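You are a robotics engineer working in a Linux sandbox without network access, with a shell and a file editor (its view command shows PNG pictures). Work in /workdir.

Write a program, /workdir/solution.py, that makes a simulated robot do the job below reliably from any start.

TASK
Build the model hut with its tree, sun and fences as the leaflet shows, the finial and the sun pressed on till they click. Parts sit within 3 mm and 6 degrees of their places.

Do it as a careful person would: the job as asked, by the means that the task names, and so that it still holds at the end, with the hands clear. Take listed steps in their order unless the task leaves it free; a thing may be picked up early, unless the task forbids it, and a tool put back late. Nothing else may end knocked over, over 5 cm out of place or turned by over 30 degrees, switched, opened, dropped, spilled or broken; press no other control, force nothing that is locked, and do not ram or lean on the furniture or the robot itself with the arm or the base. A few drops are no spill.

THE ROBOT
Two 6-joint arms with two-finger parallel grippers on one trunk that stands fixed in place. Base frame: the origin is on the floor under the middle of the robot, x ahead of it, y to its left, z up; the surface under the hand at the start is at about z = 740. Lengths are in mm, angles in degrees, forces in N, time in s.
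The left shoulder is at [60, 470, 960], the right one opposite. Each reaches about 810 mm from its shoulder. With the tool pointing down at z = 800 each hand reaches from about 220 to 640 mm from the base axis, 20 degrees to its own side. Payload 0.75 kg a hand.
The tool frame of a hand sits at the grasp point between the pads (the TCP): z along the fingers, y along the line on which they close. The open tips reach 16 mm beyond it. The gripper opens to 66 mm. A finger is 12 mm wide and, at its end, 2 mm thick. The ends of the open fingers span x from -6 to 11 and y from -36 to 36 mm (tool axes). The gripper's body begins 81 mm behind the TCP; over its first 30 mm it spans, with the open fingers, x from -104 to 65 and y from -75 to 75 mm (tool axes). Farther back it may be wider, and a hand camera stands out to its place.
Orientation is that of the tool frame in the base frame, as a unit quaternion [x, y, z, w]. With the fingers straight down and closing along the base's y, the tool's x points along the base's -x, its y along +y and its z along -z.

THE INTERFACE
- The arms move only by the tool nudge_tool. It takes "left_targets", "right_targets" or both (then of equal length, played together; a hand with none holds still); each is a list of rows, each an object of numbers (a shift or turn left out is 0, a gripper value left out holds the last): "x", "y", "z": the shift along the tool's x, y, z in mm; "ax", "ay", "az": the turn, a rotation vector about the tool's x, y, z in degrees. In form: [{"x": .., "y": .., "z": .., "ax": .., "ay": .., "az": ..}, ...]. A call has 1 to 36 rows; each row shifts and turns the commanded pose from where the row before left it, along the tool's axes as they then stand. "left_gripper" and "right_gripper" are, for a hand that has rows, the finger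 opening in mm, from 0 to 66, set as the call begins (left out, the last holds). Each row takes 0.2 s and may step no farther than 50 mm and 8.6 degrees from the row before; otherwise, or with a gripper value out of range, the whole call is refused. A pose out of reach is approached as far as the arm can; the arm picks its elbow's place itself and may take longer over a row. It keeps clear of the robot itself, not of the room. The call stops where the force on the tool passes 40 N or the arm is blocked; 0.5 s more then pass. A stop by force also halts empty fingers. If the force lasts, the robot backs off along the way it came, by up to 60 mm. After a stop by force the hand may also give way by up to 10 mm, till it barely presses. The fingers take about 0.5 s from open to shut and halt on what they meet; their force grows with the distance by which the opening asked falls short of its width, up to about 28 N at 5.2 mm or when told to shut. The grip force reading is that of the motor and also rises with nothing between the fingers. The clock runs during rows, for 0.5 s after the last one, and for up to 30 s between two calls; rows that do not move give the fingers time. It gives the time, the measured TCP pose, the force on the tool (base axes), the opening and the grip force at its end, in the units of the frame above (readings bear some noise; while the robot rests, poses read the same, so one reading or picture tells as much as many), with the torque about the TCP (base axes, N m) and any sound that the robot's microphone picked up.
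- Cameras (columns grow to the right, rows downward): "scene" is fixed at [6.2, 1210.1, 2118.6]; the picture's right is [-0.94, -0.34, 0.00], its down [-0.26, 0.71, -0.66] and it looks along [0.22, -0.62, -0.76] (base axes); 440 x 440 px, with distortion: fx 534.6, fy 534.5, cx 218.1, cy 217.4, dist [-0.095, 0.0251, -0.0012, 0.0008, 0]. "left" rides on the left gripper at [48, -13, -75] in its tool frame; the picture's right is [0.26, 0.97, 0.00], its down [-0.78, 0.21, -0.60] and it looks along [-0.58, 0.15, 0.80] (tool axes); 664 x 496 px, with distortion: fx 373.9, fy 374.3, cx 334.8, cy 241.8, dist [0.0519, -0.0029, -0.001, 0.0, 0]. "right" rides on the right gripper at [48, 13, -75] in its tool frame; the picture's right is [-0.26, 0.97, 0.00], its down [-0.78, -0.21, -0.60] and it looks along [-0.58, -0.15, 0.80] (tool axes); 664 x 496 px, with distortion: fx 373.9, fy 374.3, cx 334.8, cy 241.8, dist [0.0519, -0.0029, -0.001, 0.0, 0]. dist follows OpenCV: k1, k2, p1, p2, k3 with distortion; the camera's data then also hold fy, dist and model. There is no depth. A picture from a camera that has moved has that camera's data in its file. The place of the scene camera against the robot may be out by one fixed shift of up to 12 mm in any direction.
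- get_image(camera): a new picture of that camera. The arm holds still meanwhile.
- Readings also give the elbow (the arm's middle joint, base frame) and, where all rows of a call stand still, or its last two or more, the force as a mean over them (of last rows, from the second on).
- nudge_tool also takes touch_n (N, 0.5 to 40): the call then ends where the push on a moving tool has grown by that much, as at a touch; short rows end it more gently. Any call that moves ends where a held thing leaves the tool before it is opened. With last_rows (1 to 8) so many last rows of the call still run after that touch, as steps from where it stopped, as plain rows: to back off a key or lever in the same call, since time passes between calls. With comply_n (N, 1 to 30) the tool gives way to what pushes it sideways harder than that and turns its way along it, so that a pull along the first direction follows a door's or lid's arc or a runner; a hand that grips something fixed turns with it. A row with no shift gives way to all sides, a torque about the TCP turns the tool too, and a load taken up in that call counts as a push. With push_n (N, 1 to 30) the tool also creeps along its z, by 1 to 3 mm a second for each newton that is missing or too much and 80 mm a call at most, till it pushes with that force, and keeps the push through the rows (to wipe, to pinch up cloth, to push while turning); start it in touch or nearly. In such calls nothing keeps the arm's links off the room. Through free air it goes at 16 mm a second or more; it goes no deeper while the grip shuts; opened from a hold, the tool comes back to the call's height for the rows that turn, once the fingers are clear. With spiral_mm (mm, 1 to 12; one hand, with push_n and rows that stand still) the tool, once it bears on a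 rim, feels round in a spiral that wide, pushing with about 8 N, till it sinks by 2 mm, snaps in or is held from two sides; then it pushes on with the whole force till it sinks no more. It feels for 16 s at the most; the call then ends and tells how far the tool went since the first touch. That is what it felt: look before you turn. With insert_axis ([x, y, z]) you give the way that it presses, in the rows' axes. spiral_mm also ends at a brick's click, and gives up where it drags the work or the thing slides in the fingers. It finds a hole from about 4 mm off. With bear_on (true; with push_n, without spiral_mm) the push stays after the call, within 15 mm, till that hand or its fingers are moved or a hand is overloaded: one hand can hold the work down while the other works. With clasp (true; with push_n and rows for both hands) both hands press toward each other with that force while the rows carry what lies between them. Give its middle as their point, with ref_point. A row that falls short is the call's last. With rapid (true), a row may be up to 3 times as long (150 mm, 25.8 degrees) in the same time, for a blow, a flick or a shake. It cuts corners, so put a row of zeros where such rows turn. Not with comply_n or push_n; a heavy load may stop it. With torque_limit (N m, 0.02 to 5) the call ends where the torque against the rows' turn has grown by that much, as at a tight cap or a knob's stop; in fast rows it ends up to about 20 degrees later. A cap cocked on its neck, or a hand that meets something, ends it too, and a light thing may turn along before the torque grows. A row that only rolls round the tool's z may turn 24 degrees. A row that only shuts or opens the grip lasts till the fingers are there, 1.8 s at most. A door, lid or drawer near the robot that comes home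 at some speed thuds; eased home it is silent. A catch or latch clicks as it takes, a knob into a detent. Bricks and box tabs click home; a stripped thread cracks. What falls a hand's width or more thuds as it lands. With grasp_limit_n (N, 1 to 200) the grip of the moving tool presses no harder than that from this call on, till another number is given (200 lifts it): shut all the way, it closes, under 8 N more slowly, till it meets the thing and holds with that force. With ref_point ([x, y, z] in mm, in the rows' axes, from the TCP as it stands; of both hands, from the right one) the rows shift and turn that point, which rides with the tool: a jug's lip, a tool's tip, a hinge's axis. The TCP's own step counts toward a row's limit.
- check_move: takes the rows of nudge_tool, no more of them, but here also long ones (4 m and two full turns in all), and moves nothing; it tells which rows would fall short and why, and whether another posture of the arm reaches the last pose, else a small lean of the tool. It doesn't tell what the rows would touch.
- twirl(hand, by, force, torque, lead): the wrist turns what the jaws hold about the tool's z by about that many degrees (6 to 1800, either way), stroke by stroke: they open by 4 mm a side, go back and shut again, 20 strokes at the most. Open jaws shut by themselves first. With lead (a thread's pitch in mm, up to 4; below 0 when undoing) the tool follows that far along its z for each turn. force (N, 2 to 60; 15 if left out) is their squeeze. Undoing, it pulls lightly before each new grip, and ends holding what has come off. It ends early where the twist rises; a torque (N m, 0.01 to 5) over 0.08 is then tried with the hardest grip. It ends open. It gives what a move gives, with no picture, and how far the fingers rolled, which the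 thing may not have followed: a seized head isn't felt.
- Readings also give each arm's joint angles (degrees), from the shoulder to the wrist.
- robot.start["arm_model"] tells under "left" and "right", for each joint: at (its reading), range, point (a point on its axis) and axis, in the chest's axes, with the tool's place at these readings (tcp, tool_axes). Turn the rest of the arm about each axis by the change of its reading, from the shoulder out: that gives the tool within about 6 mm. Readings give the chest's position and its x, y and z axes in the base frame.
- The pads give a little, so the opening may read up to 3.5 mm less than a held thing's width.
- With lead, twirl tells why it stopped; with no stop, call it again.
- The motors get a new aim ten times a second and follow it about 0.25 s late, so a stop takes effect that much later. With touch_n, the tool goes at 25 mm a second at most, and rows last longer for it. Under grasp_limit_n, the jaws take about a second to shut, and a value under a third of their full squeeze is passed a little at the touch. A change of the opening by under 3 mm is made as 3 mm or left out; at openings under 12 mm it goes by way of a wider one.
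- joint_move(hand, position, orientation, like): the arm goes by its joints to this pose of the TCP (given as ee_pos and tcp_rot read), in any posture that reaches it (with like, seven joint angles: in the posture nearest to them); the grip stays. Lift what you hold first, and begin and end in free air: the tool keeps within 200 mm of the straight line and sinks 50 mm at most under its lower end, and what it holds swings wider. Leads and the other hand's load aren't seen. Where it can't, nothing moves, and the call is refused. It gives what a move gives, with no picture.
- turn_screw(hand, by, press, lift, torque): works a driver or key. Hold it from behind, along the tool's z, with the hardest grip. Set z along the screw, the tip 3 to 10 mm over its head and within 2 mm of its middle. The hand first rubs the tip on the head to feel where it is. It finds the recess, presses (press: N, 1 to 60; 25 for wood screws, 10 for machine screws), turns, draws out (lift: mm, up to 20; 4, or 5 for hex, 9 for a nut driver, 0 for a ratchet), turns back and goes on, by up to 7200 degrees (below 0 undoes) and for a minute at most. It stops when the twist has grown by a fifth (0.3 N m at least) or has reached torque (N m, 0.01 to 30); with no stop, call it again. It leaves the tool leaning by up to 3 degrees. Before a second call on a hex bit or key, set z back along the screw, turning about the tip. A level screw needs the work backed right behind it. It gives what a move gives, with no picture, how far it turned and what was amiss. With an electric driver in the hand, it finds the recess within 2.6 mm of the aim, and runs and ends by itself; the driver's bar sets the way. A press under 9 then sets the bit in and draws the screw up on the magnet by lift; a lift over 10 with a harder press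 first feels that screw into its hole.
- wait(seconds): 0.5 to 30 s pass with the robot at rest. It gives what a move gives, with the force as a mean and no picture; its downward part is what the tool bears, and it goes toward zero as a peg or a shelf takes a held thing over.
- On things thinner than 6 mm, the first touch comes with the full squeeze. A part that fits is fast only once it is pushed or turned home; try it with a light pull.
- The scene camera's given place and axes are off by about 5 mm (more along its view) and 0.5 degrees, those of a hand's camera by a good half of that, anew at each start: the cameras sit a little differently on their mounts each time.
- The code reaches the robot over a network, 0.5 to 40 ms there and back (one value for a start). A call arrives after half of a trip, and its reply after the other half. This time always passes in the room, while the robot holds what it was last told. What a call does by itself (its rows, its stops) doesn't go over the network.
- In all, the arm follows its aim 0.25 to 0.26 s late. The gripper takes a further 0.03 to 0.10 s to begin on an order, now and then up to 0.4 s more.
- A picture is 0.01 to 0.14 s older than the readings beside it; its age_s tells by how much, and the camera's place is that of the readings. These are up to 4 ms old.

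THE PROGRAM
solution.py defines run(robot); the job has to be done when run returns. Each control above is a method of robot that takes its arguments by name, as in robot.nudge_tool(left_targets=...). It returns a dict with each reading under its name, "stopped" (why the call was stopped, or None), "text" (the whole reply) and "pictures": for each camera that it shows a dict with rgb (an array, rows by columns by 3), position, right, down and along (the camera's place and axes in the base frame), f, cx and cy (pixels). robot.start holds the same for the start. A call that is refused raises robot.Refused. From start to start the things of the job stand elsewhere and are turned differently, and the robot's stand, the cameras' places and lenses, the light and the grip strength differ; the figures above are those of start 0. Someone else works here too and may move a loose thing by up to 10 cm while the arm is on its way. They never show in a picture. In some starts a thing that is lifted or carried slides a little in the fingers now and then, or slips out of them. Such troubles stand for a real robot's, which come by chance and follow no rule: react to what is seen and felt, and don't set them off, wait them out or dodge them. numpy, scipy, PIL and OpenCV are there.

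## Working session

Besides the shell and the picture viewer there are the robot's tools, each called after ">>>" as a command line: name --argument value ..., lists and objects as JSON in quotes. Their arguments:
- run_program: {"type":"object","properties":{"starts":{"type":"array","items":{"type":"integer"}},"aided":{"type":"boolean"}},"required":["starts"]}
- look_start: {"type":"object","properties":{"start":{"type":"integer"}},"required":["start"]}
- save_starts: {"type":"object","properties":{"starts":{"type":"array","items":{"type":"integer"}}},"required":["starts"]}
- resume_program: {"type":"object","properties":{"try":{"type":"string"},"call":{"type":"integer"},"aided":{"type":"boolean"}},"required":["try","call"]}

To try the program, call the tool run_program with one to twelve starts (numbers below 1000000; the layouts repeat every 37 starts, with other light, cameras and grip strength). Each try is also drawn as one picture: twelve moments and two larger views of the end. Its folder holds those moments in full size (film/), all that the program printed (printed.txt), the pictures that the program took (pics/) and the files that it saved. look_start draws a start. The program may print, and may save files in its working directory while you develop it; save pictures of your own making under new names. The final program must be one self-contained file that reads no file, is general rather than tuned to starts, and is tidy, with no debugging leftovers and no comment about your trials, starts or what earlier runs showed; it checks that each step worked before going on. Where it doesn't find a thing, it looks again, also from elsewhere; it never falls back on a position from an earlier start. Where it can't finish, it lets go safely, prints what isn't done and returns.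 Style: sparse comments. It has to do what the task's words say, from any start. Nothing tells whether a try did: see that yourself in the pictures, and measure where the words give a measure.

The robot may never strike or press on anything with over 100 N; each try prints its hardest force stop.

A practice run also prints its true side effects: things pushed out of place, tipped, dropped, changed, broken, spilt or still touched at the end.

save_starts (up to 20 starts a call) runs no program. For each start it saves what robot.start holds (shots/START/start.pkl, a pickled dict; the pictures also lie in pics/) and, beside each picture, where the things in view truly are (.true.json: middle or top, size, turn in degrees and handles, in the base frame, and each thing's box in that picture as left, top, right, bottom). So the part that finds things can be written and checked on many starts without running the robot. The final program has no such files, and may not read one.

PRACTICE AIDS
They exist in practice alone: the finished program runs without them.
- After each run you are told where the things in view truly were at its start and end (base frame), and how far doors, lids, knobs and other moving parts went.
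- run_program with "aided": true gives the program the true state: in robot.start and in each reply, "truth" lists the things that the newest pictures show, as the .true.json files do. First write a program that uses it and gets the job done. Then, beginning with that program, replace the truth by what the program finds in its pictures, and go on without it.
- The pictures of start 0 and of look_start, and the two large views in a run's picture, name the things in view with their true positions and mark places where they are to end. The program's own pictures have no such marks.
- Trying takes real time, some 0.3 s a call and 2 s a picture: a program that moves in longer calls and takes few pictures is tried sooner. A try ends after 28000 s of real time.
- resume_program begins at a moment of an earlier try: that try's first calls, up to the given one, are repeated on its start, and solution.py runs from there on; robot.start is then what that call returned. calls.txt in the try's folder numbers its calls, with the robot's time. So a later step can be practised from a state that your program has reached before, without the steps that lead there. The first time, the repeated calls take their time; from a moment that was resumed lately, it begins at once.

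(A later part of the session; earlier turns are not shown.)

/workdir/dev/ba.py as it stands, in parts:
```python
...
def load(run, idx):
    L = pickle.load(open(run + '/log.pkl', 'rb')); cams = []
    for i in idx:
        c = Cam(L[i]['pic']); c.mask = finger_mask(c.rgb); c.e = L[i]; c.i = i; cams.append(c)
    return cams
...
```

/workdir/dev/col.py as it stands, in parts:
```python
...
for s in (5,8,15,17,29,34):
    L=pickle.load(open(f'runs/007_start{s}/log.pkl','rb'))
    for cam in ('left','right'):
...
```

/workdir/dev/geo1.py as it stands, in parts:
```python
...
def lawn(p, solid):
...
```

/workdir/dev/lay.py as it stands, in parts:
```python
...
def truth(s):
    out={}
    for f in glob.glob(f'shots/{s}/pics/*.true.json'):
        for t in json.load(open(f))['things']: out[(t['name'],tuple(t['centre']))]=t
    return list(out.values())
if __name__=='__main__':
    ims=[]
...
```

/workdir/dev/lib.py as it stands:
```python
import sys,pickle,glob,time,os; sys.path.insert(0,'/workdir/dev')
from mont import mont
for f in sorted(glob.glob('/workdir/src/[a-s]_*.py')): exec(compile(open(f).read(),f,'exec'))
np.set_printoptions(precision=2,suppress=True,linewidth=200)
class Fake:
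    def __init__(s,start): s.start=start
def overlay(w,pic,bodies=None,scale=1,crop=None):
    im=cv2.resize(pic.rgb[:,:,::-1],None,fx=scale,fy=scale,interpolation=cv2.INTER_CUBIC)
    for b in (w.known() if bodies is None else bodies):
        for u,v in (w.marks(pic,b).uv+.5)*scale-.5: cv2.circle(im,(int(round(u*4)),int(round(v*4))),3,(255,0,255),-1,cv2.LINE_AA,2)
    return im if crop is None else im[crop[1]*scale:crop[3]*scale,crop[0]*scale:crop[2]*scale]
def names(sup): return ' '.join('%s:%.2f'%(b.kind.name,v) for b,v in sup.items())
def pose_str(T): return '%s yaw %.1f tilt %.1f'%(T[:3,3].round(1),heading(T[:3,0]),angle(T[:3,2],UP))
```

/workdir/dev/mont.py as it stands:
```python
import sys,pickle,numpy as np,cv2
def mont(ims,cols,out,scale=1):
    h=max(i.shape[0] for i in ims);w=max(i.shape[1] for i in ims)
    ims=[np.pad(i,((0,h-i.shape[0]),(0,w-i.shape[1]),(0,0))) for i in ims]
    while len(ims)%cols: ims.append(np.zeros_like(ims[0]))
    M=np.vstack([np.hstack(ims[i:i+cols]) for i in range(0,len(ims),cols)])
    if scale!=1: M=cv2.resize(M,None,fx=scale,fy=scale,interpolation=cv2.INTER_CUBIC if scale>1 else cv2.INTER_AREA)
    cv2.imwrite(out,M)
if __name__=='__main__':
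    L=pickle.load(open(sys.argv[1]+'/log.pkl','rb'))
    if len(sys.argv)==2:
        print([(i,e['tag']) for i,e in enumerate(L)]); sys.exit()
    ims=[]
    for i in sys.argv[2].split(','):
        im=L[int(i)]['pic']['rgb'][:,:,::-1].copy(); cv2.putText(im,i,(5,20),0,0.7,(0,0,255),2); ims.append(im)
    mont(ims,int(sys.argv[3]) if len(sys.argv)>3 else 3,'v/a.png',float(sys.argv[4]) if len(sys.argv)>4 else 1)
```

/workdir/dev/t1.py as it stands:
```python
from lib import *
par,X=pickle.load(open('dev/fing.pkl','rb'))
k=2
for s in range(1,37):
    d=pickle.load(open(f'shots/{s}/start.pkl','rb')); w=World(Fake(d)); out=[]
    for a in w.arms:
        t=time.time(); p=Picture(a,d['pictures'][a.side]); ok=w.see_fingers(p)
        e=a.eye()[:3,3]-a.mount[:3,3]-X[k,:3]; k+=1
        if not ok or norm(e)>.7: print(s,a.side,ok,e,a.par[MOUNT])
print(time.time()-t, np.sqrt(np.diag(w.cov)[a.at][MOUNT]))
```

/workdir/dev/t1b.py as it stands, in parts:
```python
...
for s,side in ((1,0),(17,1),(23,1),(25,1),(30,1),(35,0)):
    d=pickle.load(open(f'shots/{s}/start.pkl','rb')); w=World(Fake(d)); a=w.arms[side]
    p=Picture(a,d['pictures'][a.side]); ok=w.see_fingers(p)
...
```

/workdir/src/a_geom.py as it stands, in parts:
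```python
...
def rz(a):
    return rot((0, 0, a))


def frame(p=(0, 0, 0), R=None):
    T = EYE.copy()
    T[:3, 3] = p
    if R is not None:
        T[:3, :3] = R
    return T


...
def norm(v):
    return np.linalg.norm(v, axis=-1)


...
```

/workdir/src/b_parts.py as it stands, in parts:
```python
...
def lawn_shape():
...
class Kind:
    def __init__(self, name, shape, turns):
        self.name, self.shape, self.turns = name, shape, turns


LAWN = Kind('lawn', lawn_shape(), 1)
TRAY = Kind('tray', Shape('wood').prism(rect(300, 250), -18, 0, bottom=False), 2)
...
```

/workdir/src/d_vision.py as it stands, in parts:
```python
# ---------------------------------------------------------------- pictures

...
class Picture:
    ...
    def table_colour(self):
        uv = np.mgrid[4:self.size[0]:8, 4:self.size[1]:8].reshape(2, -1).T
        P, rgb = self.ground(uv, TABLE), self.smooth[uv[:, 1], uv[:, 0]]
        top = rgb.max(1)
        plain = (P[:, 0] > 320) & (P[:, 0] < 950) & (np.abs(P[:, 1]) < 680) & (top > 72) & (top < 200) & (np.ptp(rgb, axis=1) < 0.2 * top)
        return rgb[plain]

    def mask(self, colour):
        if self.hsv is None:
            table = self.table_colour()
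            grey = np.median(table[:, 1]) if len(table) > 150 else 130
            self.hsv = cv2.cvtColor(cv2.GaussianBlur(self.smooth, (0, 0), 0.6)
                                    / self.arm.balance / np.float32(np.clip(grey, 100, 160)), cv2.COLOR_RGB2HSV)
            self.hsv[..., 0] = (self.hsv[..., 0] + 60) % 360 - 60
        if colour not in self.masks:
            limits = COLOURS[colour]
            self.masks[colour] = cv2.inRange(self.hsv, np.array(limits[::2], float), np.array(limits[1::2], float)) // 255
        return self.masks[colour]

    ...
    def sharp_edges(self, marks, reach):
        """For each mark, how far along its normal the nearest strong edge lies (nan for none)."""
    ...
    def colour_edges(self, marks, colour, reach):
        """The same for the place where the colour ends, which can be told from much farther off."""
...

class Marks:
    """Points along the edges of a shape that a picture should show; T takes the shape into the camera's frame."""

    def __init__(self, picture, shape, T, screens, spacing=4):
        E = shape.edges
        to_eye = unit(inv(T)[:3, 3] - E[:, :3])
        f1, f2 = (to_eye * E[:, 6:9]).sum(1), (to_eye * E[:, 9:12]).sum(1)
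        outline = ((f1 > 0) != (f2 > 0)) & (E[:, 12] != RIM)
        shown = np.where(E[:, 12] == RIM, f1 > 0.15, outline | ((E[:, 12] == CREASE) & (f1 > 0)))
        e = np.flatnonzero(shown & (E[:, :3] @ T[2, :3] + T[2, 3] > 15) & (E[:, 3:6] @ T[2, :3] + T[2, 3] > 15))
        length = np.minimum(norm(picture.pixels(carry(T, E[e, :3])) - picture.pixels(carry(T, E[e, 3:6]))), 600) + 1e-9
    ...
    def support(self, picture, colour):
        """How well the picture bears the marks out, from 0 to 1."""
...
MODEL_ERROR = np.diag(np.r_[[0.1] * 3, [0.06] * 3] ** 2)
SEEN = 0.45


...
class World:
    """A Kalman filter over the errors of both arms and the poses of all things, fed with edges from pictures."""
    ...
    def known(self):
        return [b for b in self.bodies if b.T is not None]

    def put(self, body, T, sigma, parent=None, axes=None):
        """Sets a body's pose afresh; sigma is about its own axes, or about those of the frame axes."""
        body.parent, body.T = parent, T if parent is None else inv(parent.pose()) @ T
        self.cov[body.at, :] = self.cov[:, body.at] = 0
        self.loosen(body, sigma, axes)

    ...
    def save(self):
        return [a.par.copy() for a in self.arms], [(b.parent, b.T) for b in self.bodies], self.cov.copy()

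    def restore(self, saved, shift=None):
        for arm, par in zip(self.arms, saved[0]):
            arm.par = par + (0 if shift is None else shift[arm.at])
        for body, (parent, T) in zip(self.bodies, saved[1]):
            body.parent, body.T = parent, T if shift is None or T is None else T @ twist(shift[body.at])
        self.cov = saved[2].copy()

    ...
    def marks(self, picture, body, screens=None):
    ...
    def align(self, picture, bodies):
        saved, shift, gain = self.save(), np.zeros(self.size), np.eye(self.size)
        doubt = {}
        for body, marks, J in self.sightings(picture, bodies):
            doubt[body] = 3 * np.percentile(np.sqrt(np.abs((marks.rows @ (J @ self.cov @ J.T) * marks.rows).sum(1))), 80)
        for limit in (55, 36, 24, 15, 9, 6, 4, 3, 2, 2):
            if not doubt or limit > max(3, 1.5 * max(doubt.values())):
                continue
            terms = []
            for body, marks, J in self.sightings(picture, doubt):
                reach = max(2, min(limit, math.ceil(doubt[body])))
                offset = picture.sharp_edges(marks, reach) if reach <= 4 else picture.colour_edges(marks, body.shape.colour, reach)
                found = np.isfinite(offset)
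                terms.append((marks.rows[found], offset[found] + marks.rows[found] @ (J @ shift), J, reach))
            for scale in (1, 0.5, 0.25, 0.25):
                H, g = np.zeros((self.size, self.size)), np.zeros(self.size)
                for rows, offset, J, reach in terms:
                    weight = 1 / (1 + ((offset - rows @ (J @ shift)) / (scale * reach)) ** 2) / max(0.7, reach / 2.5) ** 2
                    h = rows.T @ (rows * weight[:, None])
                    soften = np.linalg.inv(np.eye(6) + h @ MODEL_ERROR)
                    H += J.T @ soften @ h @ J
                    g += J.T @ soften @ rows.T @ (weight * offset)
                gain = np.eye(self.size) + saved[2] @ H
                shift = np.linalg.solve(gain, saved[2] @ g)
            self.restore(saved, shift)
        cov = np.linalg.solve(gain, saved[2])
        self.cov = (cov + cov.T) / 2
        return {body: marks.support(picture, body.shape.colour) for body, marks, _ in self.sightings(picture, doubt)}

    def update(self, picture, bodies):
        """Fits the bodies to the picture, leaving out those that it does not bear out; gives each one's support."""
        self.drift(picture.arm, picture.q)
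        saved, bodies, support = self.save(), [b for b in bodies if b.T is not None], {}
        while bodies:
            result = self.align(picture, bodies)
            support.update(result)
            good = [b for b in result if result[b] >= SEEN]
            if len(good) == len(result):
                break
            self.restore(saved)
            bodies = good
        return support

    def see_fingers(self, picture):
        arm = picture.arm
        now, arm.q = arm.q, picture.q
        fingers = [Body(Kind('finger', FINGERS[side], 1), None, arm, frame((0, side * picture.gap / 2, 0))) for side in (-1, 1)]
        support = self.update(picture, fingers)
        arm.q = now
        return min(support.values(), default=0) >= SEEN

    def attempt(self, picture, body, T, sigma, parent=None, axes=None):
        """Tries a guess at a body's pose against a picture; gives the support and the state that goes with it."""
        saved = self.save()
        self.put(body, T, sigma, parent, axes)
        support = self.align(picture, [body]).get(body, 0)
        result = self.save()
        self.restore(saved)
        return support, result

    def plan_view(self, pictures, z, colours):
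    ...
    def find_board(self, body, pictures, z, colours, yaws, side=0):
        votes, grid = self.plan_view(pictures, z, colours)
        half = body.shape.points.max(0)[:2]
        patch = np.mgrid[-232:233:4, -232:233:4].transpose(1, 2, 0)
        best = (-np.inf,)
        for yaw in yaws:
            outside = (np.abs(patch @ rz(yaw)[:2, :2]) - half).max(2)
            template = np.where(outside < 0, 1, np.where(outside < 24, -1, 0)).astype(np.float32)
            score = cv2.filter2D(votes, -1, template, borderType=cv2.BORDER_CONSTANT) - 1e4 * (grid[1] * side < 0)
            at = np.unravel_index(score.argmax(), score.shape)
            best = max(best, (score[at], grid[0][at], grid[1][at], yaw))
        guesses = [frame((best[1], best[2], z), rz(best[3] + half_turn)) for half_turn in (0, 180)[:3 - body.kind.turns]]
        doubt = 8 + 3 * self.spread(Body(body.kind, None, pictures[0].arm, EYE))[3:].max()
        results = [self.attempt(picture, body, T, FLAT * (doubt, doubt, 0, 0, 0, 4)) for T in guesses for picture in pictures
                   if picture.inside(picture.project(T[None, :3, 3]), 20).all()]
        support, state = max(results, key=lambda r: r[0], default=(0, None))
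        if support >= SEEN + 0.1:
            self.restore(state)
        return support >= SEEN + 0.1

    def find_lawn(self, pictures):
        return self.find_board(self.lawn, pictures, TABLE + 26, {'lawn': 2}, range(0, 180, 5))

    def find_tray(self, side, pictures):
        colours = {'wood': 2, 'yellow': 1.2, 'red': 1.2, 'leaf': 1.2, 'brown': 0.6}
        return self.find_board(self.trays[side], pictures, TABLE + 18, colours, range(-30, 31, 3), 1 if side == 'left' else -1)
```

View /workdir/v/a.png

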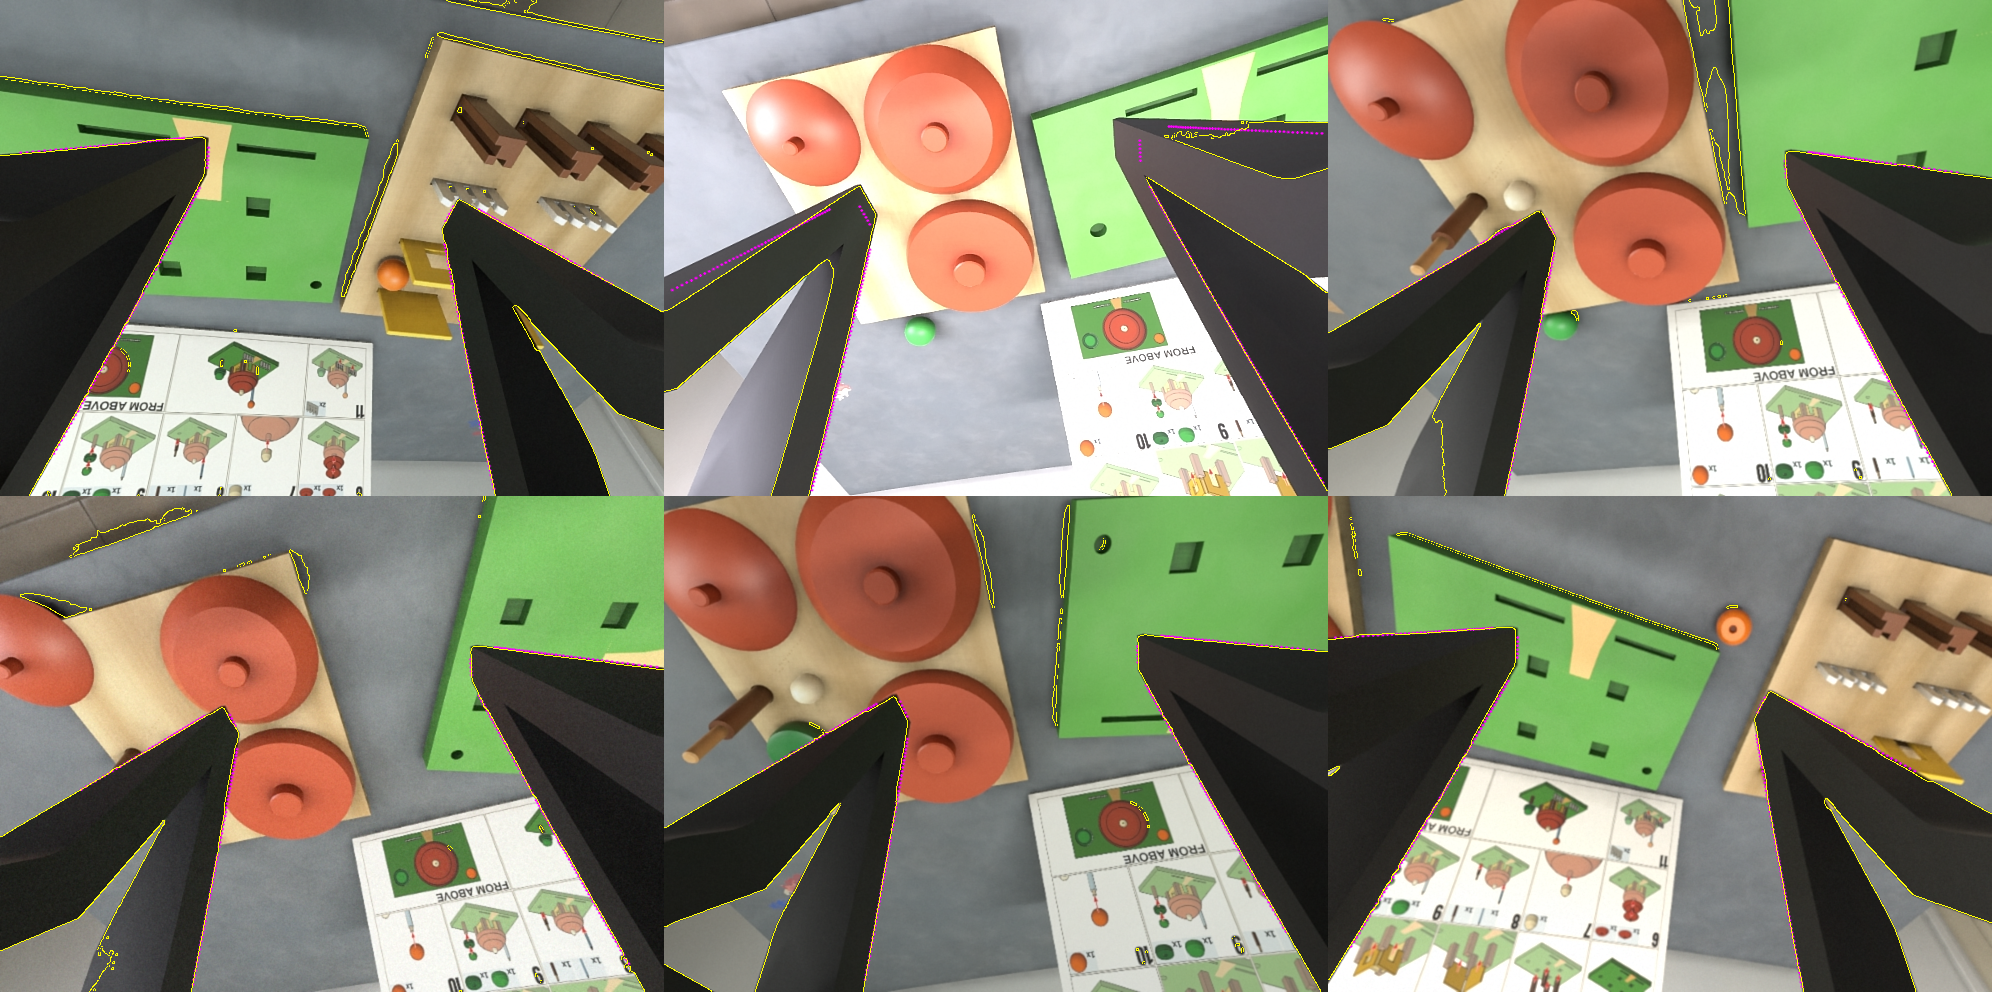

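```bash
cd /workdir; python3 - <<'E'
s=open('src/d_vision.py').read()
s=s.replace("(top > 72) & (top < 200)","(top > 72) & (top < 225)").replace("np.clip(grey, 100, 160)","np.clip(grey, 100, 190)")
s=s.replace("""        support = self.update(picture, fingers)
        arm.q = now
        return min(support.values(), default=0) >= SEEN
""","""        saved = self.save()
        good = min(self.align(picture, fingers).values(), default=0) > 0.85
        if not good:
            self.restore(saved)
        arm.q = now
        return good
""")
open('src/d_vision.py','w').write(s)
E
cat > dev/t2.py <<'E'
from lib import *
from lay import truth
def acquire(s,verbose=True):
    L=pickle.load(open(f'runs/007_start{s}/log.pkl','rb')); d=pickle.load(open(f'shots/{s}/start.pkl','rb'))
    st={**L[0]['last'],'pictures':{e['cam']:e['pic'] for e in L[:2]}}
    w=World(Fake(st)); PP={}
    for a in w.arms:
        P=[Picture(a,e['pic']) for e in L if e['cam']==a.side]; PP[a.side]=P
        c=np.vstack([p.table_colour() for p in P]); a.balance=np.median(c/c[:,1:2],0).astype(np.float32)
        f=[w.see_fingers(p) for p in P[:3]]
        if w.lawn.T is None: print('lawn',w.find_lawn(P[1:3]),pose_str(w.lawn.T))
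        for p in P[1:4]: 
            r=w.update(p,[w.lawn]); verbose and print(names(r),end=' | ')
        print('tray',f,w.find_tray(a.side,P))
        for p in P[1:]: 
            r=w.update(p,w.known()); verbose and print(names(r),end=' | ')
        if verbose: print('\n',a.par[:16])
    return w,PP
if __name__=='__main__':
  ims=[]
  for s in (5,8,15,17,29,34):
    t=time.time(); w,PP=acquire(s); T=truth(s)
    print(s,'time %.1f'%(time.time()-t),pose_str(w.lawn.T),[ (t['centre'],t['yaw']) for t in T if 'lawn' in t['name']], [pose_str(b.T) for b in w.trays.values()])
    for b,(k,side,at,yaw) in zip(w.parts,PACKING): w.put(b,w.trays[side].T@frame(at,rz(yaw)),np.zeros(6))
    ims.append(overlay(w,PP['right'][-3 if s%2 else -2]))
  mont(ims,3,'v/a.png')
E
python3 dev/t2.py
```

```text
lawn True [548.2  67.2 766. ] yaw -94.4 tilt 0.0
lawn:0.97 | lawn:0.98 | lawn:1.00 | tray [np.True_, np.True_, np.True_] True
lawn:0.98 tray:0.64 | lawn:0.97 tray:0.95 | lawn:1.00 tray:1.00 | lawn:1.00 tray:0.98 | lawn:1.00 tray:0.98 | tray:0.90 | 
 [ 0.68 -0.99 -0.07 -1.86 -2.19 -4.56  0.01  0.02  0.48  0.17 -1.23  2.55 -0.59 -0.15  0.73  0.  ]
lawn:0.99 | lawn:0.99 | lawn:0.99 | tray [np.True_, np.True_, np.True_] True
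lawn:0.99 tray:0.73 tray:0.77 | lawn:0.99 tray:0.72 tray:1.00 | lawn:0.99 tray:0.96 tray:0.91 | lawn:1.00 tray:0.96 tray:0.45 | tray:0.45 | 
 [-0.69  0.4  -0.45  2.1  -1.77  2.28  0.01  0.   -0.22  0.12 -0.94  0.53 -0.12  0.11 -0.35 -0.02]
5 time 3.3 [545.7  79.4 766. ] yaw -91.2 tilt 0.0 [([538.0, 78.0, 753.0], -91.0)] ['[505.4 419.8 758. ] yaw -4.0 tilt 0.0', '[ 517.3 -227.3  758. ] yaw 1.9 tilt 0.0']
lawn True [425.9 -12.8 766. ] yaw 79.3 tilt 0.0
lawn:1.00 | lawn:1.00 | lawn:1.00 | tray [np.True_, np.True_, np.True_] True
lawn:1.00 tray:0.90 | lawn:1.00 tray:0.87 | lawn:1.00 tray:0.92 | lawn:1.00 tray:1.00 | lawn:0.99 tray:0.90 | tray:1.00 | 
 [-0.59 -0.18  0.06  0.38  0.49 -1.46 -0.01 -0.04 -0.09  0.17 -0.14 -0.86 -1.32 -0.01  0.17 -0.04]
lawn:1.00 | lawn:1.00 | lawn:0.97 | tray [np.True_, np.True_, np.True_] True
lawn:1.00 tray:0.64 | lawn:1.00 tray:0.97 | lawn:0.97 tray:0.96 tray:0.83 | lawn:0.99 tray:0.82 tray:0.92 | tray:0.97 | 
 [-0.57  0.07 -0.09  1.81  0.91 -1.03  0.01 -0.03  0.12  0.2  -0.77 -1.06 -0.39  0.23 -0.11 -0.02]
8 time 4.6 [427.5 -11.9 766. ] yaw 80.3 tilt 0.0 [([430.0, -12.0, 753.0], 80.0)] ['[407.6 294.9 758. ] yaw -0.1 tilt 0.0', '[ 406.8 -344.8  758. ] yaw -0.1 tilt 0.0']
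lawn True [514.6  90.5 766. ] yaw 91.3 tilt 0.0
lawn:0.99 | lawn:0.99 | lawn:1.00 | tray [np.True_, np.True_, np.True_] True
lawn:1.00 tray:0.63 | lawn:0.99 tray:1.00 | lawn:1.00 tray:1.00 | lawn:1.00 tray:0.97 | lawn:1.00 tray:0.98 | tray:0.93 | 
 [-1.44  0.24  0.3   2.58  2.27  0.01  0.01 -0.03  0.01 -0.    0.21 -1.93  0.96  0.23 -0.31 -0.06]
lawn:0.51 | lawn:0.49 | lawn:0.34 | tray [np.True_, np.True_, np.True_] False
lawn:0.55 tray:0.51 | lawn:0.50 tray:0.75 | lawn:0.32 tray:0.67 | lawn:0.16 tray:0.31 |  | 
 [ -2.75   1.89  -0.84   4.58  -2.1    0.77  -0.09  -0.07  -0.01  -1.79   1.28   1.51 -11.15   0.27   0.18  -0.1 ]Traceback (most recent call last):
  File "/workdir/dev/t2.py", line 23, in <module>
    print(s,'time %.1f'%(time.time()-t),pose_str(w.lawn.T),[ (t['centre'],t['yaw']) for t in T if 'lawn' in t['name']], [pose_str(b.T) for b in w.trays.values()])
                                                                                                                         ~~~~~~~~^^^^^
  File "/workdir/dev/lib.py", line 13, in pose_str
    def pose_str(T): return '%s yaw %.1f tilt %.1f'%(T[:3,3].round(1),heading(T[:3,0]),angle(T[:3,2],UP))
                                                     ~^^^^^^
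TypeError: 'NoneType' object is not subscriptable
```

```bash
cd /workdir; python3 - <<'E'
s=open('src/d_vision.py').read()
s=s.replace('''

class Marks:''','''
    def colour_shift(self, marks, colour, reach):
        """The same by the one shift of all marks that best puts the colour inside them."""
        used = marks.outline & marks.painted
        if used.sum() < 8:
            return np.full(marks.count, np.nan)
        uv, normal = (v[used][::1 + used.sum() // 120] for v in (marks.uv, marks.normal))
        depth = np.clip(0.07 * np.sqrt(np.abs(np.linalg.eigvalsh(np.cov(uv.T))[0])), 1.5, 7)
        soft = cv2.GaussianBlur(self.mask(colour).astype(np.float32), (0, 0), depth * 0.7)
        steps = np.linspace(-reach, reach, 2 * int(reach / max(2, depth / 2)) + 1)
        shifts = np.array(list(itertools.product(steps, steps)))
        inner, outer = (cv2.remap(soft, ((uv + k * normal)[None] + shifts[:, None]).astype(np.float32), None, cv2.INTER_LINEAR,
                                  borderMode=cv2.BORDER_REPLICATE) for k in (-depth, depth))
        score = (inner - outer).mean(1) * np.exp(-0.3 * (norm(shifts) / reach) ** 2)
        return marks.normal @ shifts[score.argmax()] if score.max() > 0.1 else np.full(marks.count, np.nan)


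class Marks:''')
s=s.replace("""        for limit in (55, 36, 24, 15, 9, 6, 4, 3, 2, 2):
            if not doubt or limit > max(3, 1.5 * max(doubt.values())):
                continue
""","""        widest = max(doubt.values(), default=0)
        for limit in (70, 20, 13, 9, 6, 4, 3, 2, 2):
            if not doubt or (widest < 9 if limit == 70 else limit > max(4, widest / 2)):
                continue
""")
s=s.replace("""                offset = picture.sharp_edges(marks, reach) if reach <= 4 else picture.colour_edges(marks, body.shape.colour, reach)
""","""                if reach <= 4:
                    offset = picture.sharp_edges(marks, reach)
                elif limit == 70:
                    offset, reach = picture.colour_shift(marks, body.shape.colour, reach), max(5, reach / 2)
                else:
                    offset = picture.colour_edges(marks, body.shape.colour, reach)
""")
s=s.replace("good = [b for b in result if result[b] >= SEEN]","good = [b for b in result if result[b] >= b.kind.seen]")
s=s.replace("support >= SEEN + 0.1","support >= body.kind.seen").replace("SEEN = 0.45\n","")
open('src/d_vision.py','w').write(s)
s=open('src/b_parts.py').read()
s=s.replace("""    def __init__(self, name, shape, turns):
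        self.name, self.shape, self.turns = name, shape, turns""","""    def __init__(self, name, shape, turns, seen=0.55):
        self.name, self.shape, self.turns, self.seen = name, shape, turns, seen""").replace("lawn_shape(), 1)","lawn_shape(), 1, 0.72)")
open('src/b_parts.py','w').write(s)
E
python3 dev/t1.py; python3 dev/t2.py | grep -v '^ \['
```

```text
1 left True [ 6.28  0.83 -1.19] [ 2.01 -3.09  0.28 -0.13  0.04 -0.05]
23 right True [ 3.12 -0.08  1.3 ] [-0.76 -4.79 -1.53  0.09  0.08  0.06]
25 right True [ 5.26 -1.87  3.43] [-3.13 -3.99 -1.3   0.37 -0.11 -0.04]
30 right True [ 5.74 -1.35 -6.57] [-4.89 -1.71 -3.69 -0.1  -0.16 -0.14]
33 right True [-1.36 -3.2   5.13] [-2.64  1.28  4.47 -0.37 -0.26  0.05]
35 left True [1.98 4.92 0.28] [ 4.9  -0.3   1.17  0.02  0.36  0.14]
35 right True [-1.55 -3.61  5.74] [-3.6   1.28  3.73 -0.21 -0.13  0.12]
0.1391911506652832 [0.27 0.19 0.27 0.1  0.15 0.08]
lawn True [548.1  67.2 766. ] yaw -94.4 tilt 0.0
lawn:0.97 | lawn:0.98 | lawn:1.00 | tray [np.True_, np.True_, np.True_] True
lawn:0.97 tray:0.64 | lawn:0.97 tray:0.95 | lawn:1.00 tray:1.00 | lawn:1.00 tray:0.98 | lawn:1.00 tray:0.98 | tray:0.89 | 
lawn:0.99 | lawn:0.99 | lawn:0.99 | tray [np.True_, np.True_, np.True_] True
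lawn:0.99 tray:0.71 tray:0.77 | lawn:0.99 tray:0.72 tray:1.00 | lawn:0.99 tray:0.96 tray:0.91 | lawn:1.00 tray:0.96 tray:0.45 | tray:0.45 | 
5 time 3.5 [545.6  79.3 766. ] yaw -91.2 tilt 0.0 [([538.0, 78.0, 753.0], -91.0)] ['[505.4 419.7 758. ] yaw -4.0 tilt 0.0', '[ 517.3 -227.4  758. ] yaw 1.9 tilt 0.0']
lawn True [425.9 -12.8 766. ] yaw 79.3 tilt 0.0
lawn:1.00 | lawn:1.00 | lawn:1.00 | tray [np.True_, np.True_, np.True_] True
lawn:1.00 tray:0.90 | lawn:1.00 tray:0.87 | lawn:1.00 tray:0.92 | lawn:1.00 tray:1.00 | lawn:0.99 tray:0.90 | tray:1.00 | 
lawn:1.00 | lawn:1.00 | lawn:0.97 | tray [np.True_, np.True_, np.True_] True
lawn:1.00 tray:0.64 | lawn:1.00 tray:0.97 | lawn:0.97 tray:0.96 tray:0.83 | lawn:0.99 tray:0.82 tray:0.92 | tray:0.97 | 
8 time 3.3 [427.5 -11.8 766. ] yaw 80.3 tilt 0.0 [([430.0, -12.0, 753.0], 80.0)] ['[407.6 294.9 758. ] yaw -0.1 tilt 0.0', '[ 406.8 -344.8  758. ] yaw -0.1 tilt 0.0']
lawn True [514.6  90.5 766. ] yaw 91.3 tilt 0.0
lawn:0.99 | lawn:0.99 | lawn:1.00 | tray [np.True_, np.True_, np.True_] True
lawn:1.00 tray:0.63 | lawn:0.99 tray:1.00 | lawn:1.00 tray:1.00 | lawn:1.00 tray:0.97 | lawn:1.00 tray:0.98 | tray:0.93 | 
lawn:0.54 | lawn:1.00 | lawn:0.99 | tray [np.True_, np.True_, np.True_] True
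lawn:0.99 tray:0.80 tray:0.68 | lawn:0.99 tray:0.91 tray:0.79 | lawn:0.99 tray:0.98 tray:0.95 | lawn:0.99 tray:1.00 tray:0.71 | tray:0.81 | 
15 time 4.3 [525.2 100.  766. ] yaw 92.3 tilt 0.0 [([528.0, 95.0, 753.0], 92.0)] ['[434.3 426.3 758. ] yaw 1.8 tilt 0.0', '[ 475.7 -208.2  758. ] yaw -1.4 tilt 0.0']
lawn True [482.3  62.6 766. ] yaw -83.1 tilt 0.0
lawn:1.00 | lawn:1.00 | lawn:0.97 | tray [np.True_, np.True_, np.True_] True
lawn:1.00 tray:0.92 | lawn:1.00 tray:1.00 | lawn:0.97 tray:0.94 | lawn:1.00 tray:0.96 | lawn:1.00 tray:0.98 | tray:0.90 | 
lawn:1.00 | lawn:1.00 | lawn:0.98 | tray [np.True_, np.True_, np.True_] True
lawn:1.00 tray:0.78 tray:0.85 | lawn:1.00 tray:1.00 tray:1.00 | lawn:0.98 tray:0.94 tray:0.71 | lawn:1.00 tray:1.00 tray:0.28 | tray:0.35 | 
17 time 3.1 [479.6  56.2 766. ] yaw -85.5 tilt 0.0 [([478.0, 56.0, 753.0], -85.0)] ['[451.3 442.1 758. ] yaw 5.4 tilt 0.0', '[ 461.5 -244.8  758. ] yaw -0.0 tilt 0.0']
lawn True [455.9  99.2 766. ] yaw -160.7 tilt 0.0
lawn:0.99 | lawn:1.00 | lawn:0.99 | tray [np.True_, np.True_, np.True_] True
lawn:0.99 tray:1.00 | lawn:1.00 tray:1.00 | lawn:0.99 tray:1.00 | lawn:1.00 tray:0.98 | lawn:1.00 tray:0.98 | tray:0.92 | 
lawn:0.99 | lawn:1.00 | lawn:1.00 | tray [np.True_, np.True_, np.True_] True
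lawn:0.99 tray:0.71 tray:0.63 | lawn:1.00 tray:1.00 tray:0.87 | lawn:1.00 tray:0.98 tray:0.99 | lawn:1.00 tray:0.86 tray:0.70 | tray:1.00 | 
29 time 4.1 [458.8  97.5 766. ] yaw -162.6 tilt 0.0 [([459.0, 95.0, 753.0], -163.0)] ['[458.7 451.3 758. ] yaw -7.1 tilt 0.0', '[ 459.4 -199.7  758. ] yaw 2.4 tilt 0.0']
lawn True [480.1 130.7 766. ] yaw -93.1 tilt 0.0
lawn:0.99 | lawn:1.00 | lawn:0.98 | tray [np.True_, np.True_, np.True_] True
lawn:0.99 tray:0.96 | lawn:1.00 tray:1.00 | lawn:0.98 tray:0.98 | lawn:1.00 tray:0.92 | tray:0.91 | 
lawn:0.99 | lawn:1.00 | lawn:0.98 | tray [np.True_, np.True_, np.True_] True
lawn:0.99 tray:0.81 tray:0.61 | lawn:1.00 tray:0.82 tray:0.97 | lawn:0.98 tray:1.00 tray:0.89 | lawn:1.00 tray:0.97 tray:0.70 | tray:0.97 | 
34 time 3.2 [475.3 136.2 766. ] yaw -91.3 tilt 0.0 [([479.0, 136.0, 753.0], -92.0)] ['[396.4 491.9 758. ] yaw -0.4 tilt 0.0', '[ 411.9 -169.8  758. ] yaw 1.2 tilt 0.0']
```

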